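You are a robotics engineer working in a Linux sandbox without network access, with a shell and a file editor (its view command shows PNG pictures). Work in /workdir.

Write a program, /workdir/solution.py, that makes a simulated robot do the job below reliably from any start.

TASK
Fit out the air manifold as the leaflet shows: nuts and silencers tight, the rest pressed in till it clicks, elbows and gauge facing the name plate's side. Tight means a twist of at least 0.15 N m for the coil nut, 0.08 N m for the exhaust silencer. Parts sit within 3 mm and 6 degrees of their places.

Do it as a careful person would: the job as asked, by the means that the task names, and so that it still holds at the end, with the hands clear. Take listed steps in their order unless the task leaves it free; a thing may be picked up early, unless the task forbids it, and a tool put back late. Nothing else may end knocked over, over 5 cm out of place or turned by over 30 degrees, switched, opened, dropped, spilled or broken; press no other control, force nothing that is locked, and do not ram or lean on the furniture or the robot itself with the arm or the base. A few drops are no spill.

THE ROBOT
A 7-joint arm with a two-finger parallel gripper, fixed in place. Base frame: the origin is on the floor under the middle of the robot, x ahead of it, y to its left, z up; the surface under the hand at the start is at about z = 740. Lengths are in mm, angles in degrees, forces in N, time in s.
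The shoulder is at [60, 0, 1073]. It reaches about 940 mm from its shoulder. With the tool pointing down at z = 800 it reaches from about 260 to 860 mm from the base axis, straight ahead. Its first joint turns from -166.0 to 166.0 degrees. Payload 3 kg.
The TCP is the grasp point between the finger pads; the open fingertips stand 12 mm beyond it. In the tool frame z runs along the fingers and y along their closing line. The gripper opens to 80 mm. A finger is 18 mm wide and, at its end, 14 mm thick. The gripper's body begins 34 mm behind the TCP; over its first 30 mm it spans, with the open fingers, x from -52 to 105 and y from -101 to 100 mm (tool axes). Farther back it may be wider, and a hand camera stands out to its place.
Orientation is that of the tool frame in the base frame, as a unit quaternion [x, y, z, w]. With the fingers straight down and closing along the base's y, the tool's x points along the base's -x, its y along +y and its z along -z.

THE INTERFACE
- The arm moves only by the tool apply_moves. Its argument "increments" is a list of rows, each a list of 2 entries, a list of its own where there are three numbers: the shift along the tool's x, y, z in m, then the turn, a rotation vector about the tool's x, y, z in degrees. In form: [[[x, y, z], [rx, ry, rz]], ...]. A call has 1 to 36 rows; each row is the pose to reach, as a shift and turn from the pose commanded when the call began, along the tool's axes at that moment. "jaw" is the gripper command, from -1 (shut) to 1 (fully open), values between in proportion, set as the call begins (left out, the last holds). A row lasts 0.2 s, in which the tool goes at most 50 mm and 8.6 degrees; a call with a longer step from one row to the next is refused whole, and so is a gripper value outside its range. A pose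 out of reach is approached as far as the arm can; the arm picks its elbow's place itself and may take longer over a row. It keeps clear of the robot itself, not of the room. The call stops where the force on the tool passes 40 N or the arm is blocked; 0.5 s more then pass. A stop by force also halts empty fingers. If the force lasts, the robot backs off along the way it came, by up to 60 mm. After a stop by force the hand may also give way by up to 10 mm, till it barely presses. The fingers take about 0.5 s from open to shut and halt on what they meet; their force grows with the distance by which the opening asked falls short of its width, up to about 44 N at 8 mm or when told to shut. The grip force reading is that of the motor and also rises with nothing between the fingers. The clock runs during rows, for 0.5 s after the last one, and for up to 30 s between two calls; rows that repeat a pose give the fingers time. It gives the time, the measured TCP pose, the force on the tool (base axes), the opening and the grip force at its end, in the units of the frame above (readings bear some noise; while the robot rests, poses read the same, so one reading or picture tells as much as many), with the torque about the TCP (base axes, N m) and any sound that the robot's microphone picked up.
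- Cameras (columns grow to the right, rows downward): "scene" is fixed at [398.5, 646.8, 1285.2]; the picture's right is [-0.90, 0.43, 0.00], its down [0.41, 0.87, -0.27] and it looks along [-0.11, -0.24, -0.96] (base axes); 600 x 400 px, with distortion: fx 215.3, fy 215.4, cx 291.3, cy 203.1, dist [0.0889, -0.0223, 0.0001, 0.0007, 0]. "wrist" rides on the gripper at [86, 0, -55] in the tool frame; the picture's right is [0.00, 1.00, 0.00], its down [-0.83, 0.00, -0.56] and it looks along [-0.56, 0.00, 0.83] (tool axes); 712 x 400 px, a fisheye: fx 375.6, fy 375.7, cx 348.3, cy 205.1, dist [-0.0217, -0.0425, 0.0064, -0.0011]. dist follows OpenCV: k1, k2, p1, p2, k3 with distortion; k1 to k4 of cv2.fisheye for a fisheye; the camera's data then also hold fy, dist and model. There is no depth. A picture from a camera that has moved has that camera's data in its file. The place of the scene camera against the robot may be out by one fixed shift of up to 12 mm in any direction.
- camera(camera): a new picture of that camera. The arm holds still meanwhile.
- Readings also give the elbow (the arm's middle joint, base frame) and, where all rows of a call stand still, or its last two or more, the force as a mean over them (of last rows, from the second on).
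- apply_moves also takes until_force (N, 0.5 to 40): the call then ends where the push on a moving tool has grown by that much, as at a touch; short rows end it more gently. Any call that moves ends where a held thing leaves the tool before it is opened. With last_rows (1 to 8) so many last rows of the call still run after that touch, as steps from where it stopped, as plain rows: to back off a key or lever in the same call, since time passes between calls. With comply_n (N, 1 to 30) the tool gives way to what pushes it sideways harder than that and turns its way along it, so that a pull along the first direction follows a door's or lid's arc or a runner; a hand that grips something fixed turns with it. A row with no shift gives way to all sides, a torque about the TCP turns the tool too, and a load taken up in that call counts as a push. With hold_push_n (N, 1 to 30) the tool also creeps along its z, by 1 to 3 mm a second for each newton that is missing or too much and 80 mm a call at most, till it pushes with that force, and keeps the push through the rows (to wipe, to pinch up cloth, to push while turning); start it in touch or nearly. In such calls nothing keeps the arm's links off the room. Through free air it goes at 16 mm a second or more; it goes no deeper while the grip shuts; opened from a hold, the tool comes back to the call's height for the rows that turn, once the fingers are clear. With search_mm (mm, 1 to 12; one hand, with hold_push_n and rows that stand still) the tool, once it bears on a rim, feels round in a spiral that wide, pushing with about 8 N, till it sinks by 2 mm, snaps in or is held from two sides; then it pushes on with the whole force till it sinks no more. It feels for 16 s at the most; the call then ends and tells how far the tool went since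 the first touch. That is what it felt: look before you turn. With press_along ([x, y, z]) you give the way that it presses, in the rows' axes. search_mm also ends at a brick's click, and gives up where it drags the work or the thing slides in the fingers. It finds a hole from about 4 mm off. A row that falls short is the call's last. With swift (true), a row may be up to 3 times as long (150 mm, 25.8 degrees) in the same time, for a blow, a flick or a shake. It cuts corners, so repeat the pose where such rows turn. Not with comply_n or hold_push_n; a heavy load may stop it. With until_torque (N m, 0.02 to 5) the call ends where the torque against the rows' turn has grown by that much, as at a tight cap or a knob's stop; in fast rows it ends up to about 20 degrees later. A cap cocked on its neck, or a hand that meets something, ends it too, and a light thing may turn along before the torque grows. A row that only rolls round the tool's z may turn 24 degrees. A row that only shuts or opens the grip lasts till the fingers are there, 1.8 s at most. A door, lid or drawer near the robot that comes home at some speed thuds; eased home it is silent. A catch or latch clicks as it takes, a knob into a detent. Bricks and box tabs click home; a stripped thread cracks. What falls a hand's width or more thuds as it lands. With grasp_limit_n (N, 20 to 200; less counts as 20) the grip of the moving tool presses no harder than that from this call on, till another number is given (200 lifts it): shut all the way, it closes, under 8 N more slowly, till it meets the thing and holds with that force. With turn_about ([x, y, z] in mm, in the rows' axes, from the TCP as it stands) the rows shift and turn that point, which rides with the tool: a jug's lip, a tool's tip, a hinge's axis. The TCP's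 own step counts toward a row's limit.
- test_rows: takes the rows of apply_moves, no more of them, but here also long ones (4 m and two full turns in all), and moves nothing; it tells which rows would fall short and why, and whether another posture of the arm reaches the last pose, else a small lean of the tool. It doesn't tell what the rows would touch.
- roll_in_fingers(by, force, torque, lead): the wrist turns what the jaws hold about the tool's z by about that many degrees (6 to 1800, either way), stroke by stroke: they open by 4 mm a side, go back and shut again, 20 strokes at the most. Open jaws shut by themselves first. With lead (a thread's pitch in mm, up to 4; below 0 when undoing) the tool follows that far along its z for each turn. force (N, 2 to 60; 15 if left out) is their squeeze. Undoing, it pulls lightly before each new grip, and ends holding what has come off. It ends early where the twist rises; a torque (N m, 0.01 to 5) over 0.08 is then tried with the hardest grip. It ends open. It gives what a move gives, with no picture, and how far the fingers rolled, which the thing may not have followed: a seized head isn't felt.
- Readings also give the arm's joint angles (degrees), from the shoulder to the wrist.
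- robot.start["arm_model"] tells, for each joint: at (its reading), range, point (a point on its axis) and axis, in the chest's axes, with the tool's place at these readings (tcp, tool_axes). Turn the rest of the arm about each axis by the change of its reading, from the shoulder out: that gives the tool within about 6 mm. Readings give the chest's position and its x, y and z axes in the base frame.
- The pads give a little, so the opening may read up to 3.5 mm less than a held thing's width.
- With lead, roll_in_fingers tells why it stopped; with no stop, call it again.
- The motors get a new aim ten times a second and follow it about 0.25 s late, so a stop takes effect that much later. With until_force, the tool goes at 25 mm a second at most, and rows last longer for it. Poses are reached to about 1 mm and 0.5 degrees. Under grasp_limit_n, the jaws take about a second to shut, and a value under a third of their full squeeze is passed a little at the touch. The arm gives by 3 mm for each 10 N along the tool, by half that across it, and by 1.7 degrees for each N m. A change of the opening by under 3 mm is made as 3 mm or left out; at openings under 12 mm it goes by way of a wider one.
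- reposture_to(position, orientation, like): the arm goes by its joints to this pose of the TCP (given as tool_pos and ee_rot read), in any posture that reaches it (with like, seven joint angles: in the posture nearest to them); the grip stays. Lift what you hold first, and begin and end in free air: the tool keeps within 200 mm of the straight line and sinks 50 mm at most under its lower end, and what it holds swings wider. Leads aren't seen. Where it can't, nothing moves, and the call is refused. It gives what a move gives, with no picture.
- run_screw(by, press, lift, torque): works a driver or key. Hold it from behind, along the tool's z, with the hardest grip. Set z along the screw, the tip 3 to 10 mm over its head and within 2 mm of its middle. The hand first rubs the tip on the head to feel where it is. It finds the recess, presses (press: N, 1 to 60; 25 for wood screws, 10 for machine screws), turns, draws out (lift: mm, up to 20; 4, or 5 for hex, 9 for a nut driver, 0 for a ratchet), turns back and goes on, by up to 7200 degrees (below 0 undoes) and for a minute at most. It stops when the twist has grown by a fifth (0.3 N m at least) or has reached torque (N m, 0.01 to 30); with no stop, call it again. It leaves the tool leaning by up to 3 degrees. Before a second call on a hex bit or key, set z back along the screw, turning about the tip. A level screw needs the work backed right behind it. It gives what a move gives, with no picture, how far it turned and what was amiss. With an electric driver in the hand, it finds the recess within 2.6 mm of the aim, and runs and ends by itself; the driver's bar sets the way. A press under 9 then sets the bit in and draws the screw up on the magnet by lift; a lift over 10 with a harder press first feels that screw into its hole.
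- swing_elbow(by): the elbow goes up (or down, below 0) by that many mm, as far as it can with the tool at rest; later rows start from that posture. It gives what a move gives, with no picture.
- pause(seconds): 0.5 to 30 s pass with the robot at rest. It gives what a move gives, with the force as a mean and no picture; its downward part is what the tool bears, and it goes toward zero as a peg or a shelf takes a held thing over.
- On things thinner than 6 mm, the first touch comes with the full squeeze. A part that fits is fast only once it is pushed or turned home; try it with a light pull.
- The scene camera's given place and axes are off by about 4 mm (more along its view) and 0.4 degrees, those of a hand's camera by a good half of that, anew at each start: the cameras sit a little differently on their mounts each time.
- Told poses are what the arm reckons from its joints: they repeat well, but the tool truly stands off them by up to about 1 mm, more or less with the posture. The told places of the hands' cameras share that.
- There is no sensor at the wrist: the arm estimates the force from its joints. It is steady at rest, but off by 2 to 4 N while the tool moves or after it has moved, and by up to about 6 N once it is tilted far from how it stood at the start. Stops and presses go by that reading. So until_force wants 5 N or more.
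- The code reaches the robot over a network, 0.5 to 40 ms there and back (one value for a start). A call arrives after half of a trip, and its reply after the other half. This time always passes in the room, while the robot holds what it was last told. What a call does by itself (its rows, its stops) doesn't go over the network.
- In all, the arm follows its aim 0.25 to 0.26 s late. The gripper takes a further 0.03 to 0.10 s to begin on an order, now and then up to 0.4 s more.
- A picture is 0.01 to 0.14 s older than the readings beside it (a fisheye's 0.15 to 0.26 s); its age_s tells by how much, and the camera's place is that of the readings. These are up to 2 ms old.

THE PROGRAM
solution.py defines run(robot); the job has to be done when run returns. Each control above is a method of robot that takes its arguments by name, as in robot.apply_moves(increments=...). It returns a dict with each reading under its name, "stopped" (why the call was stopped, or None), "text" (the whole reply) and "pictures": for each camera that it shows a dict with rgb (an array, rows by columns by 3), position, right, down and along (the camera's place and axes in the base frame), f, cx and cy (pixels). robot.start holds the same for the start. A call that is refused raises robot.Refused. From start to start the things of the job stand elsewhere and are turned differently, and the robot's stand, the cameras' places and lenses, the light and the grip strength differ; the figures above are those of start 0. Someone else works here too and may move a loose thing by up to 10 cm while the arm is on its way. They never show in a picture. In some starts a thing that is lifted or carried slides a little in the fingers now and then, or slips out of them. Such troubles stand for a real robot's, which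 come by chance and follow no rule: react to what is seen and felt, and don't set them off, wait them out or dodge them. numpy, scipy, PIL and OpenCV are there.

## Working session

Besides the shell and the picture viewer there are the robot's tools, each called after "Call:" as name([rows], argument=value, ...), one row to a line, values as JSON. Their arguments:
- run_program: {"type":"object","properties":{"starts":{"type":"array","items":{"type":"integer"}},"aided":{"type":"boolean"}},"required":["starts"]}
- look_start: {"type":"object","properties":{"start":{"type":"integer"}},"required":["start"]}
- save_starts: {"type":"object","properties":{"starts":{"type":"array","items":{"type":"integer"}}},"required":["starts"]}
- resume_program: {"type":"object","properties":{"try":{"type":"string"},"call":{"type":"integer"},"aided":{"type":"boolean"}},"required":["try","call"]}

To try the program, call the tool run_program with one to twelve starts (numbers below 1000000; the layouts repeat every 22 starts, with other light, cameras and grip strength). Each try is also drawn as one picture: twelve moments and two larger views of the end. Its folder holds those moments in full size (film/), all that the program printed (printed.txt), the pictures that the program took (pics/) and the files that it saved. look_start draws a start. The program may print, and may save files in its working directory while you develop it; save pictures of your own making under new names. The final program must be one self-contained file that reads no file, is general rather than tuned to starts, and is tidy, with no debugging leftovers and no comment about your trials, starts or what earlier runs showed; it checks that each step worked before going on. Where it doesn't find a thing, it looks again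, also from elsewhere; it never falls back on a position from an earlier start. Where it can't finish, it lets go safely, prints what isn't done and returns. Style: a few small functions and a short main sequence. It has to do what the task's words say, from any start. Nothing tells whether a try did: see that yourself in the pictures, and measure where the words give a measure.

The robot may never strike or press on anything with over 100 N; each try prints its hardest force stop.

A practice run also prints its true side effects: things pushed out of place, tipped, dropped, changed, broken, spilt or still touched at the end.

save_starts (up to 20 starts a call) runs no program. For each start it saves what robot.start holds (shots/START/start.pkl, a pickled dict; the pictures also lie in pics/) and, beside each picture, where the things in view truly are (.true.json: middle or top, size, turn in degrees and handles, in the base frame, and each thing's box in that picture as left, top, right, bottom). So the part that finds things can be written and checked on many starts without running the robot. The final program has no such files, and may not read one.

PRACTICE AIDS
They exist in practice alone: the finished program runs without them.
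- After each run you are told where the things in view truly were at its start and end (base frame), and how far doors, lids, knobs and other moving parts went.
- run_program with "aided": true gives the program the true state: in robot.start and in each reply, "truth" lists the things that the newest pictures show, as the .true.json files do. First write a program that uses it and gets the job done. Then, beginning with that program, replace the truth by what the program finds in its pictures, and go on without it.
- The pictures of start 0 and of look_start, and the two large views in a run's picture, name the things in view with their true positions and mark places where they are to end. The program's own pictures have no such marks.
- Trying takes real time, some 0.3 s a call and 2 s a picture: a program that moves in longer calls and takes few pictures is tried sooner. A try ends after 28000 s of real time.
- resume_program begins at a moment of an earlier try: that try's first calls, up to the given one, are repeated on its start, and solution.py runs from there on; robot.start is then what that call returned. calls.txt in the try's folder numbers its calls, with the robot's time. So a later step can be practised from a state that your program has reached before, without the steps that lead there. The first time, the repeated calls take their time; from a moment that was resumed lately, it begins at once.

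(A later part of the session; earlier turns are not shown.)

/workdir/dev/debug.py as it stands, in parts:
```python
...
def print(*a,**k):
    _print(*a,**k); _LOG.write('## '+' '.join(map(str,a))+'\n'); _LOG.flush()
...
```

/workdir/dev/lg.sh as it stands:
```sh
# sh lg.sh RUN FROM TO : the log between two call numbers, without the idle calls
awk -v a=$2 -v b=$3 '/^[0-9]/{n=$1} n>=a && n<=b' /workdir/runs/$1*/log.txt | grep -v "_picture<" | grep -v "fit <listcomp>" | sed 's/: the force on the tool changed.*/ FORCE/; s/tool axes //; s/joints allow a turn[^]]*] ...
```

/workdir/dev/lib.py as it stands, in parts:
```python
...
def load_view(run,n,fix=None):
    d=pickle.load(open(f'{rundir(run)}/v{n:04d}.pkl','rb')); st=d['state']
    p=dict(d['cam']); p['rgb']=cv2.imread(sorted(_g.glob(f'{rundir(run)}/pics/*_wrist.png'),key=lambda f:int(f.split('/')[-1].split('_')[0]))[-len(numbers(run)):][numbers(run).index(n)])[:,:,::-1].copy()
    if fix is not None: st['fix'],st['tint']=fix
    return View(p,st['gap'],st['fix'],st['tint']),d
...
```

```bash
cd /workdir/dev && ls ../runs; ls ../runs/016* | head -20; sh lg.sh 016 60 420 210
```

```text
003_start2
004_start2
005_start2
006_start5
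007_start2
008_start22
008_start23
008_start24
008_start25
008_start26
008_start27
008_start28
008_start29
008_start30
008_start31
008_start32
009_start2
010_start2
011_start2
012_start2
013_start33
014_start33
014_start34
014_start35
014_start36
014_start37
014_start38
014_start39
014_start40
014_start41
014_start42
014_start43
015_start44
015_start45
015_start46
015_start47
015_start48
015_start49
015_start50
015_start51
015_start52
015_start53
015_start54
015_start56
016_start68
calls.txt
film
film.png
log.txt
pics
printed.txt
solution.py
survey.pkl
v0003.pkl
v0006.pkl
v0009.pkl
v0012.pkl
v0015.pkl
v0018.pkl
v0021.pkl
v0024.pkl
v0027.pkl
v0030.pkl
v0033.pkl
v0036.pkl
61 t88.9 swing<travel<look_down_at [477.9, -158.0, 922.2] F[0.2, 0.5, 0.8] gap 80.0 q7 15 
62 t90.8 swing<travel<look_down_at [297.7, -99.7, 885.7] F[-0.4, -1.6, -0.2] gap 80.0 q7 30 
## picture 64 look_down_at
## survey 91.8 cpu 23 fix [ 0.5  2.2  2.9  0.   0.3 -0.1] parts 18 {}
## MOVE silencer [427.4 157.4 748.4] -> rack [480.8 350.  760. ] w 15 lean -50 43 cost 6.3 cpu 24
65 t95.2 move<grip<take [297.7, -99.7, 885.7] F[-0.3, -1.5, -0.2] gap 55.0 q7 30 
66 t97.2 swing<travel<take [345.3, -8.1, 844.4] F[2.3, 0.9, -0.9] gap 55.0 q7 4 
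67 t99.3 swing<travel<take [422.4, 171.1, 802.2] F[0.9, 0.0, -2.5] gap 55.0 q7 -21 
## picture 69 take
##   fit take silencer [0.2 1.1 0.2] [ 1.1 -0.  -0.9] agree 0.51
70 t102.5 move<take<take [421.2, 169.7, 802.0] F[2.0, -0.8, -1.1] gap 25.0 q7 -21 
71 t105.0 move<take<take [421.2, 169.3, 756.7] F[3.1, -0.1, -2.1] gap 25.0 q7 -16 
72 t105.9 move<grip<take [421.2, 169.3, 756.8] F[2.9, -0.5, -1.9] gap 13.8 q7 -16 
73 t107.6 move<go_straight<travel [420.6, 169.3, 850.4] F[1.4, 0.2, -2.0] gap 13.8 q7 -26 
74 t109.6 swing<travel<insert [361.8, 256.9, 820.1] F[0.3, -1.2, -1.8] gap 13.8 q7 -63 
75 t111.6 swing<travel<insert [405.6, 342.2, 837.1] F[0.8, -1.6, -0.6] gap 13.8 q7 -101 
76 t113.6 swing<travel<insert [478.7, 341.1, 850.3] F[0.7, 1.2, -0.3] gap 13.8 q7 -140 
77 t114.7 move<go_straight<travel [478.8, 341.2, 796.8] F[-0.5, 0.5, 0.9] gap 13.8 q7 -150 
## picture 79 sight
##   fit sight silencer [-0.9 -0.1  0.7] [ 0.1 -0.5 -0.1] agree 0.41
##   fit sight rack [-0.  -0.   1.9] [0.  0.1 0. ] agree 0.43
80 t116.6 move<insert<stand_in_rack [478.5, 341.1, 793.5] F[-0.2, -0.9, -1.0] gap 13.8 q7 -149 
81 t117.9 move<insert<stand_in_rack [478.8, 341.2, 784.4] F[1.3, -0.2, 1.4] gap 13.8 q7 -150 
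82 t118.8 move<grip<let_go [478.7, 341.3, 784.2] F[1.2, -0.2, 1.8] gap 19.8 q7 -150 
83 t120.3 move<let_go<stand_in_rack [478.3, 341.4, 829.4] F[1.0, 0.0, 0.7] gap 19.8 q7 -143 
## MOVE silencer [481.1 351.3 770.3] -> block [588.1   3.4 772.8] w 15 lean 0 0 cost 0.2 cpu 25
84 t121.5 move<grip<take [478.4, 341.3, 829.5] F[1.2, 0.2, 0.5] gap 54.9 q7 -143 
85 t123.7 swing<travel<take [474.4, 352.7, 824.6] F[1.1, -1.3, 0.2] gap 54.9 q7 -88 
86 t125.6 swing<travel<take [481.3, 351.2, 820.0] F[2.6, -1.9, -1.1] gap 54.9 q7 -35 
## picture 88 take
##   fit take silencer [ 0.4 -0.1 -0.2] [ 0.1 -2.3 -0.8] agree 0.34
89 t128.6 move<take<take [480.4, 350.4, 820.2] F[0.6, -0.5, -0.8] gap 24.8 q7 -35 
90 t130.5 move<take<take [480.7, 350.3, 785.0] F[0.3, 0.7, -0.3] gap 24.8 q7 -35 
91 t131.4 move<grip<take [480.7, 350.3, 785.0] F[0.0, 0.8, -0.1] gap 13.9 q7 -35 
92 t133.2 move<go_straight<travel [480.8, 349.4, 890.6] F[1.0, 0.4, -0.8] gap 13.9 q7 -35 
93 t135.8 swing<travel<insert [587.7, 3.4, 890.3] F[0.1, 0.2, -1.6] gap 13.9 q7 -116 
94 t137.1 move<go_straight<travel [588.3, 3.5, 810.4] F[0.9, -0.3, -0.2] gap 13.9 q7 -115 
## picture 96 sight
##   fit sight silencer [-0.5  0.2  0.2] [-0.   1.4  0. ] agree 0.52
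##   fit sight block [-0.  -0.   0.1] [-0. -0. -0.] agree 0.51
97 t139.1 move<insert<seat_part [588.5, 3.2, 809.2] F[-1.1, -0.5, 0.2] gap 13.9 q7 -118 
98 t140.4 move<insert<seat_part [588.3, 3.0, 803.3] F[-0.3, -1.6, 0.5] gap 13.9 q7 -118  | stopped in row 4 FORCE
99 t146.1 screw_tight<seat_part<fit_part [587.7, 2.7, 803.5] F[0.5, -0.3, -2.7] gap 24.1 q7 -61 fingers rolled: 60.0 | strokes: 1
100 t152.4 screw_tight<seat_part<fit_part [587.3, 3.4, 803.5] F[0.4, -0.3, -2.3] gap 24.1 q7 -6 fingers rolled: 60.0 | strokes: 1
101 t159.8 screw_tight<seat_part<fit_part [588.3, 4.1, 803.3] F[0.0, -0.5, 0.3] gap 24.1 q7 83 fingers rolled: 100.0 | strokes: 2
102 t172.3 screw_tight<seat_part<fit_part [588.4, 3.1, 803.0] F[0.2, 0.3, -0.3] gap 24.1 q7 118 fingers rolled: 100.0 | strokes: 2
103 t193.4 screw_tight<seat_part<fit_part [588.2, 3.1, 802.7] F[0.9, 0.1, -0.1] gap 24.1 q7 93 fingers rolled: 150.0 | strokes: 3
104 t207.2 screw_tight<seat_part<fit_part [588.3, 3.0, 802.6] F[0.9, -0.8, -0.7] gap 23.1 q7 118 fingers rolled: 150.0 | strokes: 2
105 t232.2 screw_tight<seat_part<fit_part [587.9, 3.3, 802.7] F[-0.7, -0.3, -0.9] gap 24.1 q7 17 fingers rolled: 240.0 | strokes: 3
106 t258.9 screw_tight<seat_part<fit_part [588.1, 3.2, 802.3] F[0.3, 0.1, -0.7] gap 24.2 q7 17 fingers rolled: 360.0 | strokes: 4
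107 t283.7 screw_tight<seat_part<fit_part [587.6, 3.4, 802.5] F[1.0, 0.7, -1.0] gap 24.1 q7 9 fingers rolled: 212.0 | strokes: 4 | stopped: rose to the torque asked for
108 t285.2 move<let_go<seat_part [587.7, 3.1, 847.2] F[0.0, 0.3, -0.7] gap 24.1 q7 10 
109 t286.1 move<grip<seat_part [587.8, 3.0, 847.3] F[0.0, 0.2, -0.8] gap 60.1 q7 10 
## picture 111 seat_part
##   fit seat_part silencer [ 0.1 -0.  -0.5] [ 0.1 -0.4 -5.4] agree 0.50
##   presence seat_part silencer [0.62, 0.97]
## MOVE coil [320.4  66.1 756.1] -> block [579.1 120.4 772.9] w 28 lean -30 -30 cost 2.1 cpu 27
112 t288.3 move<grip<take [587.8, 3.0, 847.2] F[0.0, 0.2, -0.9] gap 68.1 q7 10 
113 t289.0 move<go_straight<travel [587.6, 3.1, 850.5] F[-0.4, 0.1, -1.7] gap 68.1 q7 10 
114 t290.7 swing<travel<take [309.3, 74.2, 849.6] F[1.0, -0.3, 1.3] gap 68.1 q7 20 
115 t291.8 move<go_straight<travel [309.5, 73.6, 800.0] F[0.8, 1.0, -0.1] gap 68.1 q7 13 
## picture 117 take
##   fit take coil [ 0.5 -0.3  0.3] [ 0.   0.  -0.1] agree 0.43
118 t294.1 move<take<take [309.3, 73.7, 800.1] F[0.9, 0.8, -0.2] gap 38.1 q7 13 
119 t296.2 move<take<take [308.9, 74.1, 764.9] F[0.9, 0.3, 0.9] gap 38.1 q7 8 
120 t297.1 move<grip<take [308.7, 74.1, 764.8] F[1.5, -0.1, 0.6] gap 27.9 q7 8 
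121 t298.8 move<go_straight<travel [308.5, 74.0, 850.4] F[-0.3, 1.7, -1.0] gap 27.9 q7 20 
122 t300.3 swing<travel<insert [456.8, 102.6, 867.5] F[0.4, 0.4, -1.3] gap 27.9 q7 14 
123 t301.9 swing<travel<insert [580.4, 120.8, 860.1] F[-0.2, -0.8, -0.9] gap 27.9 q7 8 
124 t302.6 move<go_straight<travel [580.7, 120.6, 845.7] F[1.2, -0.8, -2.3] gap 27.9 q7 8 
## picture 126 sight
##   fit sight coil [-0.9 -0.   0.6] [ 0.  -0.1 -0.2] agree 0.35
##   fit sight block [-0.  -0.1  0. ] [-0.1  0.   0. ] agree 0.61
127 t304.6 move<insert<seat_part [580.2, 120.2, 844.5] F[1.7, 0.1, -0.9] gap 27.9 q7 8 
128 t308.9 move<insert<seat_part [580.1, 119.9, 798.4] F[0.3, -1.0, 1.1] gap 27.9 q7 7  | stopped in row 17 FORCE
129 t310.1 move<grip<let_go [580.1, 120.0, 798.4] F[0.3, -0.8, 0.8] gap 33.0 q7 7 
130 t311.6 move<let_go<seat_part [579.7, 120.1, 843.5] F[0.7, -0.3, -0.8] gap 33.0 q7 8 
131 t312.5 move<grip<seat_part [580.2, 120.4, 843.4] F[0.7, -1.1, -1.7] gap 60.1 q7 8 
## picture 133 seat_part
##   fit seat_part coil [-0.2  0.2 -0. ] [-0.4  0.1 -0.4] agree 0.42
##   presence seat_part coil [0.57, 0.94]
## MOVE nut [477.9 201.4 746.1] -> block [579.  120.4 804.9] w 22.6 lean 0 0 cost 6.9 cpu 28
134 t315.2 move<grip<take [580.2, 120.4, 843.4] F[0.5, -1.3, -1.6] gap 63.1 q7 8 
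135 t316.0 move<go_straight<travel [580.0, 120.3, 850.2] F[0.8, -0.4, -0.4] gap 63.1 q7 8 
136 t317.8 swing<travel<take [477.6, 201.4, 850.0] F[-0.6, -0.7, -0.4] gap 63.1 q7 20 
137 t318.9 move<go_straight<travel [478.2, 201.0, 798.8] F[1.3, 0.6, 0.7] gap 63.1 q7 19 
## picture 139 take
##   fit take nut [1.3 0.2 0. ] [ 0.   0.  -0.8] agree 0.50
140 t320.8 move<take<take [476.8, 201.5, 798.7] F[0.3, -1.0, -1.7] gap 33.0 q7 19 
141 t323.3 move<take<take [476.9, 201.4, 754.1] F[0.5, 1.2, -0.5] gap 33.0 q7 19 
142 t324.2 move<grip<take [476.8, 201.4, 754.1] F[0.4, 1.3, -0.3] gap 22.0 q7 20 
143 t325.8 move<go_straight<travel [476.8, 201.0, 850.8] F[-0.1, 0.3, -0.3] gap 22.0 q7 19 
144 t327.3 swing<travel<insert [517.1, 175.7, 850.7] F[-1.0, 0.3, -1.4] gap 0.0 q7 -5 stopped: the held thing left the tool; the commanded pose is now the measured one
## Trying again: the arm was stopped on its way.
145 t328.5 move<grip<let_go [517.1, 176.0, 850.6] F[-0.7, -0.4, -1.1] gap 4.0 q7 -5 
146 t330.0 move<let_go<free_the_hand [516.7, 175.8, 895.4] F[0.1, 1.0, -0.9] gap 4.0 q7 -5  | heard: thud, thud
147 t331.7 move<grip<look_down_at [516.7, 175.8, 895.3] F[0.1, 1.3, -1.1] gap 80.0 q7 -5 
148 t333.5 swing<travel<look_down_at [516.3, 155.2, 851.7] F[2.3, 0.5, 0.1] gap 80.0 q7 -0 
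## picture 150 look_down_at
## MOVE nut [478.5 141.1 746.1] -> block [579.  120.4 804.9] w 22.6 lean 0 0 cost 7.0 cpu 30
151 t335.9 move<grip<take [516.4, 155.2, 851.8] F[2.5, 0.1, -0.1] gap 63.1 q7 -0 
152 t338.0 swing<travel<take [478.8, 141.3, 799.4] F[0.5, 0.0, -0.2] gap 63.1 q7 21 
## picture 154 take
##   fit take nut [0.6 0.4 0. ] [-0.   0.   0.8] agree 0.48
155 t340.1 move<take<take [478.9, 141.3, 799.2] F[0.5, -0.1, -0.3] gap 33.0 q7 21 
156 t342.6 move<take<take [478.0, 141.9, 754.5] F[-0.8, -0.2, -0.7] gap 33.0 q7 21 
157 t343.5 move<grip<take [477.9, 141.9, 754.4] F[-1.0, -0.1, -0.6] gap 21.8 q7 21 
158 t345.0 move<go_straight<travel [477.5, 141.3, 832.5] F[0.2, -0.8, -1.4] gap 0.0 q7 21  | stopped in row 5: the held thing left the tool; the commanded pose is now the measured one
## Trying again: the hand was stopped.
159 t345.9 move<grip<let_go [477.7, 141.4, 832.5] F[0.4, -0.7, -1.4] gap 4.0 q7 21 
160 t347.4 move<let_go<free_the_hand [477.2, 141.1, 877.7] F[-0.6, -0.7, -2.1] gap 4.0 q7 21 
161 t348.7 move<grip<look_down_at [477.3, 141.1, 877.6] F[-0.4, -0.7, -2.0] gap 80.0 q7 21 
162 t351.2 swing<travel<look_down_at [646.8, -44.7, 867.9] F[0.2, 1.4, -0.6] gap 80.0 q7 -20 
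163 t352.9 swing<travel<look_down_at [681.3, -336.9, 851.4] F[1.6, 0.4, -0.8] gap 80.0 q7 -61 
## picture 165 look_down_at
## MOVE nut [ 662.6 -371.7  745.9] -> block [579.  120.4 804.9] w 22.6 lean 0 0 cost 7.0 cpu 33
166 t357.9 move<grip<take [682.2, -336.8, 851.6] F[1.1, 0.0, -1.7] gap 63.1 q7 -61 
167 t360.4 swing<travel<take [662.4, -371.7, 799.4] F[-0.9, -0.8, 0.1] gap 63.1 q7 10 
## picture 169 take
##   fit take nut [0.5 0.4 0. ] [ 0.  -0.  -1.2] agree 0.46
170 t362.6 move<take<take [662.3, -370.6, 798.9] F[0.4, -1.5, -0.6] gap 33.0 q7 10 
171 t365.1 move<take<take [662.8, -371.0, 753.6] F[0.9, 0.0, -1.0] gap 33.0 q7 10 
172 t366.0 move<grip<take [662.9, -371.0, 753.7] F[0.8, -0.3, -1.0] gap 21.6 q7 10 
173 t367.2 move<go_straight<travel [662.3, -370.9, 803.5] F[1.5, 0.1, -0.8] gap 21.6 q7 10 
174 t368.6 swing<travel<insert [695.1, -162.8, 825.0] F[3.3, 6.5, 0.2] gap 0.0 q7 -10 stopped: the held thing left the tool; the commanded pose is now the measured one
## Trying again: the arm was stopped on its way.
175 t370.2 move<grip<let_go [693.9, -163.9, 825.5] F[1.0, 1.2, -0.5] gap 4.0 q7 -10 
176 t371.7 move<let_go<free_the_hand [690.8, -175.4, 868.1] F[-0.1, 0.2, -1.3] gap 4.0 q7 -9 
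177 t372.9 move<grip<look_down_at [690.9, -175.4, 868.1] F[0.3, 0.4, -1.2] gap 80.0 q7 -9 
178 t375.8 swing<travel<look_down_at [651.6, -182.2, 886.0] F[0.7, -0.2, -0.1] gap 80.0 q7 79 
## picture 180 look_down_at
## MOVE nut [ 697.9 -199.8  745.9] -> block [579.  120.4 804.9] w 22.6 lean 0 0 cost 7.0 cpu 35
181 t378.9 move<grip<take [651.3, -181.8, 885.5] F[0.5, -0.9, -0.5] gap 63.1 q7 79 
182 t383.6 swing<travel<take [697.7, -199.6, 798.8] F[-0.3, -0.9, -0.5] gap 63.1 q7 -86 
## picture 184 take
##   fit take nut [0.4 0.3 0. ] [-0.   0.  -0.3] agree 0.52
185 t385.6 move<take<take [697.8, -199.4, 798.8] F[-0.2, -0.8, -0.6] gap 33.0 q7 -86 
186 t388.1 move<take<take [697.0, -200.4, 753.7] F[-0.3, 0.3, -0.5] gap 33.0 q7 -86 
187 t389.0 move<grip<take [697.0, -200.4, 753.7] F[-0.2, 0.5, -0.5] gap 21.8 q7 -86 
188 t391.1 move<go_straight<travel [697.0, -200.0, 890.7] F[1.3, 0.5, -1.5] gap 21.8 q7 -86 
189 t393.6 swing<travel<insert [579.4, 118.9, 889.8] F[1.5, 0.0, -1.6] gap 21.8 q7 -127 
190 t395.4 move<go_straight<travel [578.7, 120.1, 834.3] F[1.1, 1.5, -0.7] gap 21.8 q7 -126 
## picture 192 sight
##   fit sight nut [-0.4  0.4  1.1] [-0.  -0.3 -0. ] agree 0.63
##   fit sight block [-0.1  0.1  0. ] [-0.1  0.   0.1] agree 0.61
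193 t397.4 move<insert<seat_part [579.5, 119.1, 833.9] F[-0.5, -0.5, -1.1] gap 21.8 q7 -126 
194 t398.7 move<insert<seat_part [579.6, 120.1, 827.8] F[-0.1, 0.1, 0.2] gap 21.8 q7 -126  | stopped in row 4 FORCE
195 t404.4 screw_tight<seat_part<fit_part [578.8, 119.5, 827.7] F[0.6, -0.2, 0.1] gap 35.1 q7 -67 fingers rolled: 60.0 | strokes: 1
196 t410.7 screw_tight<seat_part<fit_part [578.8, 120.0, 827.8] F[-0.9, 0.3, 0.5] gap 35.1 q7 -11 fingers rolled: 60.0 | strokes: 1
197 t417.8 screw_tight<seat_part<fit_part [578.6, 119.9, 827.4] F[-0.3, 0.7, -0.8] gap 35.1 q7 82 fingers rolled: 100.0 | strokes: 2
198 t430.4 screw_tight<seat_part<fit_part [578.8, 119.8, 827.4] F[1.1, -0.8, -1.1] gap 34.8 q7 112 fingers rolled: 100.0 | strokes: 2
199 t451.8 screw_tight<seat_part<fit_part [579.1, 120.0, 827.4] F[-1.1, -0.1, -2.2] gap 34.8 q7 88 fingers rolled: 150.0 | strokes: 3
200 t465.5 screw_tight<seat_part<fit_part [579.0, 119.8, 827.1] F[0.8, -1.6, -0.5] gap 34.8 q7 117 fingers rolled: 150.0 | strokes: 2
201 t490.3 screw_tight<seat_part<fit_part [578.8, 120.2, 825.8] F[0.4, -0.1, -1.7] gap 34.8 q7 12 fingers rolled: 240.0 | strokes: 3
202 t517.0 screw_tight<seat_part<fit_part [578.9, 120.3, 824.9] F[1.0, 0.3, -0.4] gap 34.8 q7 14 fingers rolled: 360.0 | strokes: 4
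203 t543.7 screw_tight<seat_part<fit_part [579.8, 120.3, 824.2] F[0.7, -0.5, 0.3] gap 34.8 q7 14 fingers rolled: 360.0 | strokes: 4
204 t580.3 screw_tight<seat_part<fit_part [578.8, 120.3, 824.0] F[0.3, 0.0, -1.1] gap 34.6 q7 -22 fingers rolled: 500.0 | strokes: 5
205 t581.8 move<let_go<seat_part [578.0, 120.4, 868.5] F[-0.7, 0.0, -1.7] gap 34.6 q7 -22 
206 t582.7 move<grip<seat_part [578.9, 120.6, 868.8] F[0.1, -0.9, -0.1] gap 59.5 q7 -22 
## picture 208 seat_part
##   fit seat_part nut [-0.  -0.3 -0.4] [-0. -0.  2.] agree 0.63
##   presence seat_part nut [0.62, 0.97]
## Trying again: the nut is not fast in its seat.
209 t584.6 move<grip<let_go [578.9, 120.7, 868.8] F[0.0, -0.9, 0.0] gap 64.6 q7 -22 
210 t586.2 move<let_go<free_the_hand [578.4, 120.6, 914.3] F[-0.7, 1.0, -0.8] gap 64.6 q7 -22 
## MOVE nut [579.1 120.2 811.2] -> block [579.  120.4 804.9] w 22.6 lean 0 0 cost 6.8 cpu 35
211 t587.5 move<grip<take [578.5, 120.6, 914.4] F[-0.8, 0.6, -1.1] gap 61.6 q7 -22 
212 t590.2 swing<travel<take [579.8, 119.9, 854.5] F[0.8, 0.0, -0.7] gap 61.6 q7 -105 
## picture 214 take
##   fit take nut [-0.1  0.1  0.1] [ 0.1  0.5 -0.2] agree 0.58
215 t593.2 move<take<take [579.0, 120.9, 854.4] F[1.5, -1.1, 0.1] gap 32.6 q7 -105 
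216 t595.3 move<take<take [579.1, 120.4, 819.2] F[0.9, 0.2, -0.4] gap 32.6 q7 -105 
< truncated lines 238-312 >
...  0.6] [0.3 0.3 0. ] agree 0.41
##   fit sight block [ 0.3 -0.4 -0.3] [-0.1  0.   0.1] agree 0.53
284 t741.9 move<insert<seat_part [609.3, 120.0, 822.3] F[0.5, 0.8, -1.0] gap 25.4 q7 13 
285 t744.3 move<insert<seat_part [609.0, 119.9, 809.6] F[-0.4, 0.1, -0.2] gap 25.4 q7 13  | stopped in row 6 FORCE
286 t746.4 move<push<press_home [609.5, 120.3, 809.5] F[-3.0, -1.0, 15.7] gap 25.4 q7 13 
287 t748.5 move<push<press_home [610.1, 120.5, 809.6] F[-5.5, 0.4, 25.6] gap 25.4 q7 13 
288 t750.6 move<push<press_home [610.6, 120.6, 809.5] F[-7.2, -0.8, 27.9] gap 25.4 q7 13 
289 t752.7 move<push<press_home [610.7, 120.5, 809.5] F[-5.2, 0.7, 28.9] gap 25.4 q7 13 
290 t754.7 move<grip<let_go [611.1, 120.5, 809.4] F[0.3, -1.1, 0.1] gap 31.3 q7 13 
291 t756.2 move<let_go<seat_part [609.3, 119.6, 840.3] F[-0.7, -0.2, -1.2] gap 31.3 q7 13 
292 t757.1 move<grip<seat_part [609.3, 119.6, 840.3] F[-0.6, 0.0, -1.1] gap 60.3 q7 13 
## picture 294 seat_part
##   fit seat_part plug [-1.   0.4 -1.3] [0.4 0.6 0.3] agree 0.33
##   presence seat_part plug [0.55, 0.64]
## Trying again: the plug is not fast in its seat.
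295 t759.1 move<grip<let_go [609.3, 119.6, 840.3] F[-0.5, 0.0, -1.3] gap 65.3 q7 13 
296 t760.6 move<let_go<free_the_hand [609.1, 119.2, 885.5] F[-0.1, -0.2, -0.1] gap 65.3 q7 13 
## MOVE plug [613.3 120.3 797.6] -> block [610.  120.4 786.9] w 26 lean 0 -1 cost 2.7 cpu 43
297 t761.4 move<grip<take [609.3, 119.3, 885.2] F[-0.3, -0.3, 0.0] gap 65.3 q7 13 
298 t764.3 swing<travel<take [610.3, 119.1, 865.1] F[-0.1, -0.7, 0.0] gap 65.3 q7 -76 
299 t767.1 swing<travel<take [610.6, 120.5, 844.8] F[0.9, -0.1, 0.2] gap 65.3 q7 -166 
## picture 301 take
## Trying again: the plug is no longer where it was.
302 t769.5 move<grip<let_go [610.6, 120.6, 844.9] F[1.2, -0.3, 0.2] gap 70.3 q7 -166 
303 t771.0 move<let_go<free_the_hand [611.1, 120.3, 889.5] F[1.2, -1.0, -1.2] gap 70.3 q7 -166 
## MOVE plug [400.3  85.4 753. ] -> plug rack [ 585.  -241.8  756. ] w 31 lean 25 -65 cost 16.7 cpu 44
304 t772.4 move<grip<take [611.3, 120.2, 889.3] F[1.2, -0.6, -1.1] gap 70.3 q7 -166 
305 t774.9 swing<travel<take [540.2, 155.8, 861.3] F[-0.2, 0.1, -0.6] gap 70.3 q7 -138 
306 t777.3 swing<travel<take [393.2, 84.1, 850.4] F[1.4, 0.5, -1.5] gap 70.3 q7 -107 
307 t778.4 move<go_straight<travel [393.4, 85.2, 802.0] F[-0.3, -0.3, -0.5] gap 70.3 q7 -101 
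## picture 309 take
##   fit take plug [ 0.2 -0.7 -0.1] [ 0.1 -0.   0.3] agree 0.30
310 t780.8 move<take<take [393.0, 84.3, 801.7] F[0.8, -0.5, 0.0] gap 41.3 q7 -101 
311 t783.3 move<take<take [393.2, 83.9, 756.5] F[-1.3, 0.0, -0.3] gap 41.3 q7 -100 
312 t784.2 move<grip<take [393.2, 83.9, 756.6] F[-1.1, 0.3, -0.6] gap 30.6 q7 -100 
313 t786.3 move<go_straight<travel [393.3, 84.6, 889.7] F[0.4, -1.0, -0.7] gap 30.6 q7 -110 
314 t789.5 swing<travel<insert [545.0, 44.2, 936.8] F[-0.1, 0.6, -0.1] gap 30.6 q7 -72 
315 t791.6 swing<travel<insert [623.9, -34.9, 918.2] F[1.0, 0.2, -0.5] gap 30.6 q7 -36 
316 t793.7 swing<travel<insert [629.9, -131.5, 871.4] F[0.2, -1.4, -0.1] gap 30.6 q7 1 
317 t795.8 swing<travel<insert [584.6, -246.0, 889.9] F[1.8, -0.8, 1.4] gap 30.6 q7 38 
318 t797.5 move<go_straight<travel [585.2, -246.1, 787.4] F[1.6, 0.8, -0.1] gap 30.6 q7 31 
## picture 320 sight
##   fit sight plug [-1.9 -0.6  1.3] [-0.3 -1.3  0. ] agree 0.50
##   fit sight plug rack [-0.9  0.4  0.6] [-0.1 -0.   0. ] agree 0.82
321 t799.4 move<insert<stand_in_rack [585.8, -247.1, 786.0] F[-0.6, -1.0, 1.6] gap 30.6 q7 31 
322 t800.9 move<insert<stand_in_rack [585.5, -246.7, 774.7] F[0.9, -0.3, 0.2] gap 30.6 q7 30 
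323 t801.8 move<grip<let_go [585.5, -246.7, 774.7] F[1.0, -0.3, 0.6] gap 35.5 q7 30 
324 t803.3 move<let_go<stand_in_rack [585.5, -246.5, 818.8] F[1.2, -0.4, 1.8] gap 35.5 q7 33 
## MOVE plug [ 587.5 -243.1  764.1] -> block [610.  120.4 786.9] w 26 lean 0 0 cost 1.6 cpu 45
325 t804.3 move<grip<take [585.5, -246.6, 819.3] F[0.6, -2.2, 0.6] gap 65.5 q7 33 
326 t805.2 move<go_straight<travel [585.8, -247.1, 849.8] F[0.5, 0.2, 1.3] gap 65.5 q7 35 
327 t807.4 swing<travel<take [585.5, -241.3, 850.4] F[1.6, 1.2, -1.1] gap 65.5 q7 4 
328 t808.4 move<go_straight<travel [585.1, -242.2, 811.5] F[0.6, -0.3, -1.2] gap 65.5 q7 4 
## picture 330 take
##   fit take plug [-0.5 -0.8 -0.2] [-0.2  1.8 -1.8] agree 0.59
331 t810.7 move<take<take [585.9, -243.5, 811.2] F[0.9, 0.4, 0.9] gap 35.5 q7 3 
332 t812.6 move<take<take [585.7, -243.5, 776.4] F[-0.2, -0.3, -0.3] gap 35.5 q7 3 
333 t813.5 move<grip<take [585.7, -243.5, 776.4] F[0.0, -0.2, 0.0] gap 26.0 q7 3 
334 t814.4 move<go_straight<travel [585.6, -243.2, 816.5] F[-0.3, 0.6, -2.2] gap 26.0 q7 3 
335 t816.3 swing<travel<insert [609.6, 120.5, 863.8] F[-0.9, -1.4, -0.8] gap 26.0 q7 13 
336 t817.2 move<go_straight<travel [613.9, 121.1, 840.5] F[-4.5, -0.1, 35.9] gap 25.6 q7 13 
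## picture 338 sight
##   fit sight plug [ 1.4 -0.3 -1.5] [-0.1  1.6 -0.1] agree 0.31
##   fit sight block [-0.  -0.2 -0.1] [-0.1  0.   0.1] agree 0.54
339 t819.2 move<insert<seat_part [614.6, 121.3, 839.2] F[-4.6, 1.1, 37.1] gap 25.5 q7 14 
340 t820.0 move<insert<seat_part [615.6, 121.8, 838.2] F[-0.8, 0.0, 3.4] gap 26.0 q7 14  | stops so far: 1, the hardest at 41 N | stopped in row 2: the force on the tool passed its limit at 41 N (the readings a
341 t836.9 move<push<insert [615.2, 127.2, 836.5] F[-1.5, 1.3, 5.6] gap 26.0 q7 14  | the tool went since the first touch: [-0.4, 5.4, -1.6] | stops so far: 1, the hardest at 41 N
## Trying again: the plug did not go into its hole.
342 t838.0 move<go_straight<travel [615.3, 126.3, 853.8] F[-0.1, 0.1, -0.3] gap 26.0 q7 14  | stops so far: 1, the hardest at 41 N
343 t840.8 swing<travel<lay_down [592.1, -384.1, 813.3] F[0.4, -0.3, -1.5] gap 26.0 q7 26 stops so far: 1, the hardest at 41 N
344 t841.7 move<go_straight<travel [592.4, -384.3, 784.7] F[-0.4, 1.1, -0.4] gap 26.0 q7 26  | stops so far: 1, the hardest at 41 N
345 t844.2 move<lay_down<free_the_hand [591.3, -385.0, 769.1] F[1.0, 0.3, -1.2] gap 26.0 q7 26  | stops so far: 1, the hardest at 41 N
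346 t845.4 move<grip<let_go [591.3, -385.0, 769.1] F[1.2, 0.2, -0.9] gap 30.9 q7 26  | stops so far: 1, the hardest at 41 N
347 t846.9 move<let_go<lay_down [591.5, -385.3, 813.5] F[1.3, 0.2, 0.0] gap 30.9 q7 26  | stops so far: 1, the hardest at 41 N
348 t847.6 move<grip<let_go [591.4, -385.3, 813.5] F[1.3, 0.5, 0.1] gap 36.0 q7 26  | stops so far: 1, the hardest at 41 N
349 t849.1 move<let_go<free_the_hand [591.5, -385.6, 859.4] F[0.1, 0.8, -0.5] gap 36.0 q7 25  | stops so far: 1, the hardest at 41 N
350 t850.3 move<grip<look_down_at [591.5, -385.6, 859.2] F[0.2, 0.8, -0.6] gap 80.0 q7 26  | stops so far: 1, the hardest at 41 N
351 t852.0 swing<travel<look_down_at [585.3, -425.5, 863.9] F[-1.3, -0.1, -0.5] gap 80.0 q7 44 stops so far: 1, the hardest at 41 N
## picture 353 look_down_at
## MOVE plug [ 742.  -154.7  752.9] -> table [ 330.  -394.7  752.9] w 31 lean 0 0 cost 9.3 cpu 50
354 t857.9 move<grip<take [585.7, -426.3, 864.0] F[-0.4, 0.3, -0.5] gap 71.0 q7 44  | stops so far: 1, the hardest at 41 N
355 t862.0 swing<travel<take [742.7, -148.4, 841.5] F[-0.5, -0.1, -0.6] gap 71.0 q7 -96 stops so far: 1, the hardest at 41 N
## picture 357 take
##   fit take plug [-0.   0.1 -0. ] [ 0.  -0.  -0.2] agree 0.24
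358 t864.7 move<take<take [742.6, -148.6, 841.4] F[0.2, 0.1, -0.7] gap 41.0 q7 -96  | stops so far: 1, the hardest at 41 N
359 t868.8 move<take<take [742.3, -148.5, 756.1] F[-1.1, 0.2, -0.2] gap 41.0 q7 -96  | stops so far: 1, the hardest at 41 N
360 t869.7 move<grip<take [742.2, -148.4, 756.1] F[-1.2, 0.5, -0.5] gap 30.7 q7 -96  | stops so far: 1, the hardest at 41 N
361 t871.1 move<go_straight<travel [741.5, -149.0, 836.0] F[0.8, -0.9, -1.9] gap 30.6 q7 -96  | stops so far: 1, the hardest at 41 N
362 t873.4 swing<travel<lay_down [331.5, -379.3, 802.0] F[0.5, 0.5, -0.5] gap 30.6 q7 -144 stops so far: 1, the hardest at 41 N
363 t874.3 move<go_straight<travel [332.4, -379.1, 771.0] F[-0.3, 0.0, -1.1] gap 30.6 q7 -144  | stops so far: 1, the hardest at 41 N
364 t876.0 move<lay_down<fit_part [332.2, -379.1, 756.4] F[-0.6, -0.6, -0.9] gap 30.6 q7 -144  | stops so far: 1, the hardest at 41 N
365 t876.9 move<grip<let_go [332.2, -379.1, 756.3] F[-0.6, -0.6, -0.4] gap 35.6 q7 -144  | stops so far: 1, the hardest at 41 N
366 t878.4 move<let_go<lay_down [331.8, -378.8, 801.1] F[0.8, -0.1, -0.7] gap 35.6 q7 -144  | stops so far: 1, the hardest at 41 N
367 t880.4 move<grip<look_down_at [332.0, -379.0, 801.1] F[0.6, -0.3, -0.6] gap 80.0 q7 -144  | stops so far: 1, the hardest at 41 N
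368 t884.5 swing<travel<look_down_at [352.8, -419.6, 859.0] F[0.2, 0.4, -0.6] gap 80.0 q7 2 stops so far: 1, the hardest at 41 N
## picture 370 look_down_at
## MOVE plug [ 331.1 -384.8  752.9] -> plug rack [ 585.1 -179.8  756. ] w 31 lean 25 -65 cost 13.4 cpu 53
371 t888.4 move<grip<take [352.7, -419.6, 859.0] F[0.0, 0.4, -0.7] gap 71.0 q7 2  | stops so far: 1, the hardest at 41 N
372 t890.1 swing<travel<take [404.3, -369.1, 794.5] F[-0.8, -0.3, -1.1] gap 71.0 q7 3 stops so far: 1, the hardest at 41 N
373 t891.8 swing<travel<take [331.3, -377.2, 850.5] F[1.1, -0.6, -1.4] gap 71.0 q7 3 stops so far: 1, the hardest at 41 N
374 t892.9 move<go_straight<travel [331.4, -377.9, 802.0] F[2.0, 1.7, -2.0] gap 71.0 q7 -0  | stops so far: 1, the hardest at 41 N
## picture 376 take
##   fit take plug [ 0.4  0.7 -0.2] [ 0.5 -0.   1.2] agree 0.28
377 t895.2 move<take<take [332.5, -377.0, 802.3] F[-0.5, -0.6, -1.4] gap 41.0 q7 0  | stops so far: 1, the hardest at 41 N
378 t897.7 move<take<take [332.4, -377.0, 756.5] F[0.9, 0.2, 0.3] gap 41.0 q7 6  | stops so far: 1, the hardest at 41 N
379 t898.6 move<grip<take [332.3, -377.0, 756.5] F[0.6, 0.1, 0.2] gap 30.9 q7 6  | stops so far: 1, the hardest at 41 N
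380 t901.1 move<go_straight<travel [332.2, -377.6, 940.9] F[0.4, 1.4, -1.7] gap 0.0 q7 11  | heard: thud | stops so far: 1, the hardest at 41 N | stopped in row 10: the held thing left the tool; the commanded p
## Trying again: the hand was stopped.
381 t902.0 move<grip<let_go [332.3, -377.7, 940.7] F[0.4, 1.5, -1.7] gap 4.0 q7 11  | stops so far: 1, the hardest at 41 N
382 t903.5 move<let_go<free_the_hand [332.3, -377.8, 986.2] F[1.1, 1.1, -0.5] gap 4.0 q7 11  | stops so far: 1, the hardest at 41 N
## MOVE plug [ 570.6 -352.2  757.1] -> table [ 323.3 -388.   764.9] w 31 lean 30 -60 cost 17.5 cpu 55
383 t906.5 move<grip<take [332.2, -377.9, 986.0] F[0.9, 1.4, -0.7] gap 71.2 q7 12  | stops so far: 1, the hardest at 41 N
384 t908.8 swing<travel<take [403.1, -376.3, 799.3] F[-0.1, 0.1, -1.4] gap 71.2 q7 -53 stops so far: 1, the hardest at 41 N
385 t910.6 swing<travel<take [493.7, -349.2, 762.1] F[-0.9, 0.4, 1.7] gap 68.2 q7 -92 stops so far: 2, the hardest at 78 N | stopped: the force on the tool passed its limit at 78 N (the readings are from after 
## Trying again: the arm was stopped on its way.
386 t911.3 move<grip<let_go [493.7, -349.1, 762.5] F[-0.2, 1.1, 2.2] gap 73.1 q7 -92  | stops so far: 2, the hardest at 78 N
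387 t912.8 move<let_go<free_the_hand [493.0, -349.3, 806.9] F[-0.1, 0.1, -1.8] gap 73.2 q7 -88  | stops so far: 2, the hardest at 78 N
## MOVE plug [ 570.6 -352.2  757.1] -> table [ 323.3 -388.   764.9] w 31 lean 30 -60 cost 17.8 cpu 58
388 t915.6 move<grip<take [493.0, -349.2, 806.7] F[-0.3, 0.2, -1.7] gap 70.2 q7 -88  | stops so far: 2, the hardest at 78 N
389 t916.7 move<go_straight<travel [492.7, -348.8, 849.7] F[-0.7, 0.2, -1.2] gap 70.2 q7 -85  | stops so far: 2, the hardest at 78 N
390 t918.1 swing<travel<take [569.4, -353.2, 849.9] F[-1.1, -0.8, 0.2] gap 70.2 q7 -116 stops so far: 2, the hardest at 78 N
391 t919.2 move<go_straight<travel [569.4, -353.5, 801.5] F[0.0, -1.0, -0.5] gap 70.2 q7 -120  | stops so far: 2, the hardest at 78 N
## picture 393 take
##   fit take plug [ 1.1 -0.1 -0.6] [0.9 0.  1.6] agree 0.16
394 t921.6 move<take<take [568.2, -354.0, 801.7] F[-0.6, 0.6, 0.2] gap 41.2 q7 -119  | stops so far: 2, the hardest at 78 N
395 t924.1 move<take<take [568.0, -353.9, 756.9] F[0.0, -1.3, -0.7] gap 41.2 q7 -122  | stops so far: 2, the hardest at 78 N
396 t925.0 move<grip<take [568.0, -354.0, 756.9] F[-0.2, -1.4, -0.5] gap 34.6 q7 -122  | stops so far: 2, the hardest at 78 N
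397 t926.6 move<go_straight<travel [568.4, -353.7, 850.7] F[-0.5, -0.3, -0.6] gap 34.6 q7 -115  | stops so far: 2, the hardest at 78 N
398 t932.5 swing<travel<lay_down [333.0, -385.6, 850.0] F[1.3, -1.6, -1.5] gap 34.6 q7 23 stops so far: 2, the hardest at 78 N
399 t933.8 move<go_straight<travel [332.2, -386.2, 781.8] F[-1.1, -0.2, -1.0] gap 34.6 q7 14  | stops so far: 2, the hardest at 78 N
400 t935.5 move<lay_down<fit_part [332.1, -385.9, 767.0] F[-0.3, 0.2, 0.2] gap 34.6 q7 12  | stops so far: 2, the hardest at 78 N
401 t936.4 move<grip<let_go [332.1, -385.9, 767.0] F[-0.4, 0.1, 0.3] gap 39.6 q7 12  | stops so far: 2, the hardest at 78 N
402 t937.9 move<let_go<lay_down [332.6, -385.8, 812.6] F[0.6, 0.4, -0.1] gap 39.6 q7 18  | stops so far: 2, the hardest at 78 N
403 t940.1 move<grip<look_down_at [332.6, -385.9, 812.3] F[0.4, 0.4, 0.1] gap 79.6 q7 18  | stops so far: 2, the hardest at 78 N
404 t940.8 move<go_straight<travel [332.6, -385.7, 821.7] F[0.6, 0.0, -0.9] gap 79.6 q7 19  | stops so far: 2, the hardest at 78 N
405 t942.6 swing<travel<look_down_at [387.9, -371.3, 848.7] F[-0.8, -0.8, 1.2] gap 79.6 q7 11 stops so far: 2, the hardest at 78 N
406 t944.5 swing<travel<look_down_at [352.9, -420.4, 871.3] F[0.0, 0.4, 1.4] gap 79.6 q7 3 stops so far: 2, the hardest at 78 N
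## picture 408 look_down_at
## MOVE plug [ 337.4 -387.1  752.9] -> table [ 535.  -377.5  752.9] w 31 lean 0 0 cost 8.8 cpu 61
409 t948.7 move<grip<take [352.8, -420.2, 871.2] F[-0.4, 0.5, 1.4] gap 70.6 q7 3  | stops so far: 2, the hardest at 78 N
410 t950.8 swing<travel<take [336.9, -392.8, 800.9] F[-1.0, 0.3, 0.7] gap 70.6 q7 38 stops so far: 2, the hardest at 78 N
## picture 412 take
##   fit take plug [0.4 0.6 0. ] [ 0. -0.  1.] agree 0.20
413 t953.9 move<take<take [336.9, -392.9, 801.0] F[-0.5, -0.1, 1.0] gap 40.6 q7 38  | stops so far: 2, the hardest at 78 N
414 t956.4 move<take<take [337.7, -392.7, 756.0] F[-1.5, 0.0, 0.1] gap 40.6 q7 39  | stops so far: 2, the hardest at 78 N
415 t957.3 move<grip<take [337.7, -392.6, 756.0] F[-1.6, -0.1, 0.3] gap 30.8 q7 39  | stops so far: 2, the hardest at 78 N
416 t958.4 move<go_straight<travel [337.1, -392.6, 805.8] F[-0.6, -0.1, -1.2] gap 30.8 q7 39  | stops so far: 2, the hardest at 78 N
417 t960.6 swing<travel<lay_down [532.2, -393.3, 800.7] F[0.0, 0.1, -0.9] gap 30.8 q7 50 stops so far: 2, the hardest at 78 N
418 t961.7 move<go_straight<travel [532.1, -393.0, 771.2] F[1.1, -0.8, -1.2] gap 30.8 q7 50  | stops so far: 2, the hardest at 78 N
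419 t963.4 move<lay_down<fit_part [532.3, -393.2, 755.9] F[0.0, 0.9, 0.1] gap 30.7 q7 50  | stops so far: 2, the hardest at 78 N
420 t965.1 move<grip<let_go [533.5, -392.7, 756.0] F[0.6, 0.3, -0.7] gap 35.8 q7 50  | stops so far: 2, the hardest at 78 N
```

```bash
cd /workdir/dev && cat data.py | head -40; python - <<'E'
from lib import *
for n in (248,255,264):
    v,d=load_view('016',n)
    for t in d['truth'] or []:
        if 'plug' in t['name']: print(n,{k:t[k] for k in t if k not in('box',)})
E
sh lg.sh 016 216 262 170
```

```text
import glob,pickle,json,os
from cam import load,sheet
def pics(run): return [load(f) for f in sorted(glob.glob(f'../runs/{run}/pics/*wrist.png'))]
248 {'name': 'coil plug', 'centre': [743.0, -155.0, 753.0], 'size': [26.0, 31.0, 35.0], 'yaw': -57.0, 'tilt': 90, 'foot_top_z': [740.0, 766.0]}
248 {'name': 'coil plug', 'centre': [400.0, 85.0, 753.0], 'size': [26.0, 31.0, 35.0], 'yaw': 44.0, 'tilt': 90, 'foot_top_z': [740.0, 766.0]}
248 {'name': 'coil plug', 'centre': [348.0, -138.0, 753.0], 'size': [26.0, 31.0, 35.0], 'yaw': -117.0, 'tilt': 90, 'foot_top_z': [740.0, 766.0]}
255 {'name': 'coil plug', 'centre': [743.0, -155.0, 753.0], 'size': [26.0, 31.0, 35.0], 'yaw': -57.0, 'tilt': 90, 'foot_top_z': [740.0, 766.0]}
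255 {'name': 'coil plug', 'centre': [400.0, 85.0, 753.0], 'size': [26.0, 31.0, 35.0], 'yaw': 44.0, 'tilt': 90, 'foot_top_z': [740.0, 766.0]}
255 {'name': 'coil plug', 'centre': [348.0, -138.0, 753.0], 'size': [26.0, 31.0, 35.0], 'yaw': -117.0, 'tilt': 90, 'foot_top_z': [740.0, 766.0]}
264 {'name': 'coil plug', 'centre': [743.0, -155.0, 753.0], 'size': [26.0, 31.0, 35.0], 'yaw': -57.0, 'tilt': 90, 'foot_top_z': [740.0, 766.0]}
264 {'name': 'coil plug', 'centre': [400.0, 85.0, 753.0], 'size': [26.0, 31.0, 35.0], 'yaw': 44.0, 'tilt': 90, 'foot_top_z': [740.0, 766.0]}
264 {'name': 'coil plug', 'centre': [584.0, -183.0, 788.0], 'size': [26.0, 31.0, 35.0], 'yaw': 0.0, 'tilt': 177, 'foot_top_z': [769.0, 806.0]}
216 t595.3 move<take<take [579.1, 120.4, 819.2] F[0.9, 0.2, -0.4] gap 32.6 q7 -105 
217 t596.2 move<grip<take [578.9, 120.3, 819.2] F[0.4, 0.2, -0.5] gap 22.0 q7 -105 
218 t597.1 move<go_straight<travel [578.8, 120.2, 849.8] F[1.1, -1.3, -1.4] gap 0.0 q7 -104  | stopped in row 2: the held thing left the tool; the commanded pose is now t
## Trying again: the hand was stopped.
219 t598.0 move<grip<let_go [579.0, 120.2, 849.7] F[1.4, -0.5, -1.0] gap 4.0 q7 -104 
220 t599.5 move<let_go<free_the_hand [578.5, 120.2, 894.4] F[0.7, 0.1, -1.2] gap 4.0 q7 -105 
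## MOVE nut [479.4 142.8 746.1] -> block [579.  120.4 804.9] w 22.6 lean 0 0 cost 7.0 cpu 37
221 t600.8 move<grip<take [578.7, 120.2, 894.4] F[0.5, 0.0, -1.2] gap 62.8 q7 -105 
222 t604.7 swing<travel<take [479.2, 142.9, 850.2] F[-0.1, -0.2, 1.8] gap 62.8 q7 24 
223 t605.8 move<go_straight<travel [479.3, 142.6, 798.7] F[-0.4, -0.3, -1.7] gap 62.8 q7 23 
## picture 225 take
##   fit take nut [1.4 1.  0. ] [-0.   0.  -1.3] agree 0.46
226 t608.2 move<take<take [478.1, 144.0, 799.0] F[1.2, -0.7, -0.7] gap 32.8 q7 23 
227 t610.7 move<take<take [478.0, 144.2, 754.2] F[1.3, 1.7, -0.2] gap 32.8 q7 25 
228 t611.6 move<grip<take [478.0, 144.2, 754.1] F[1.5, 1.9, -0.4] gap 21.7 q7 25 
229 t613.2 move<go_straight<travel [477.6, 144.1, 849.9] F[-0.3, -1.2, -2.9] gap 21.7 q7 24 
230 t614.4 swing<travel<insert [579.4, 121.1, 850.4] F[-0.8, 0.3, -2.2] gap 21.7 q7 44 
231 t615.1 move<go_straight<travel [579.3, 120.6, 835.7] F[-0.3, 0.8, -1.3] gap 21.7 q7 44 
## picture 233 sight
##   fit sight nut [0.1 0.3 0.8] [ 0.1  0.6 -0. ] agree 0.57
##   fit sight block [-0.2 -0.6 -0.3] [-0.1  0.   0.1] agree 0.55
234 t617.0 move<insert<seat_part [578.3, 119.4, 833.8] F[0.8, -0.5, -1.4] gap 21.7 q7 44 
235 t618.2 move<insert<seat_part [578.7, 119.4, 832.2] F[1.7, -1.0, -0.1] gap 21.7 q7 44  | stopped in row 3 FORCE
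236 t635.3 move<push<insert [584.6, 119.0, 830.3] F[0.6, 2.8, 5.8] gap 21.6 q7 44  | the tool went since the first touch: [5.9, -0.6, -2.1]
237 t641.0 screw_tight<seat_part<fit_part [581.6, 110.2, 827.4] F[0.1, 0.1, -0.4] gap 34.8 q7 97 fingers rolled: 60.0 | strokes: 1
238 t654.1 screw_tight<seat_part<fit_part [577.9, 120.6, 827.6] F[1.7, -0.6, -0.4] gap 33.9 q7 86 fingers rolled: 60.0 | strokes: 2
239 t680.8 screw_tight<seat_part<fit_part [578.3, 120.0, 827.3] F[0.3, 0.3, -1.6] gap 34.3 q7 37 fingers rolled: 53.0 | strokes: 4 | stopped: rose to the torque asked for
240 t682.3 move<let_go<seat_part [577.9, 120.0, 871.7] F[-0.5, -0.4, -1.1] gap 34.3 q7 40 
241 t683.2 move<grip<seat_part [578.2, 119.8, 872.4] F[-0.1, -0.1, -1.8] gap 60.3 q7 40 
## picture 243 seat_part
##   fit seat_part nut [0.2 0.1 0.3] [-0.2  0.   0.8] agree 0.59
##   presence seat_part nut [0.65, 0.97]
## MOVE plug [ 348.  -136.1  753. ] -> plug rack [ 585.  -241.8  756. ] w 31 lean 30 -60 cost 12.8 cpu 39
244 t686.6 move<grip<take [578.2, 119.8, 872.4] F[-0.1, 0.0, -1.7] gap 71.2 q7 40 
245 t690.2 swing<travel<take [481.0, -32.4, 822.0] F[0.0, -1.3, -1.8] gap 71.2 q7 -77 
246 t693.6 swing<travel<take [354.5, -132.7, 802.0] F[2.4, 1.0, -0.7] gap 71.2 q7 -194 
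## picture 248 take
## Trying again: the plug is no longer where it was.
249 t696.0 move<grip<let_go [354.5, -132.7, 802.0] F[1.6, 0.9, 0.0] gap 76.3 q7 -194 
250 t697.5 move<let_go<free_the_hand [354.1, -132.5, 847.4] F[2.2, 0.8, -0.5] gap 76.3 q7 -200 
## MOVE plug [ 357.8 -132.5  753. ] -> plug rack [ 585.1 -179.8  756. ] w 31 lean 30 -60 cost 12.8 cpu 41
251 t700.2 move<grip<take [354.4, -132.7, 847.3] F[2.9, 0.8, -1.3] gap 71.2 q7 -200 
252 t702.5 swing<travel<take [374.7, -86.1, 822.0] F[-0.9, -0.9, 0.8] gap 71.2 q7 -178 
253 t704.6 swing<travel<take [351.5, -136.9, 801.9] F[-1.1, -0.8, -0.2] gap 71.2 q7 -156 
## picture 255 take
##   fit take plug [ 2.1 -0.1 -1.2] [1.1 0.  1.8] agree 0.13
256 t707.1 move<take<take [349.3, -136.8, 801.9] F[1.0, -0.2, -0.2] gap 41.3 q7 -156 
257 t709.6 move<take<take [349.3, -137.0, 756.6] F[-0.2, -1.1, -0.3] gap 41.3 q7 -170 
258 t710.5 move<grip<take [349.4, -137.0, 756.6] F[-0.2, -0.9, -0.4] gap 30.6 q7 -170 
259 t712.1 move<go_straight<travel [348.5, -136.8, 850.5] F[-0.6, -0.1, -1.5] gap 30.6 q7 -138 
260 t714.7 swing<travel<insert [573.8, -81.6, 875.0] F[-0.5, -0.5, 0.4] gap 30.6 q7 -76 
261 t717.2 swing<travel<insert [588.3, -182.1, 850.1] F[1.3, 0.3, -1.2] gap 30.6 q7 -14 
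262 t718.5 move<go_straight<travel [588.4, -182.2, 787.6] F[2.5, 1.2, -0.5] gap 30.6 q7 -14 
```

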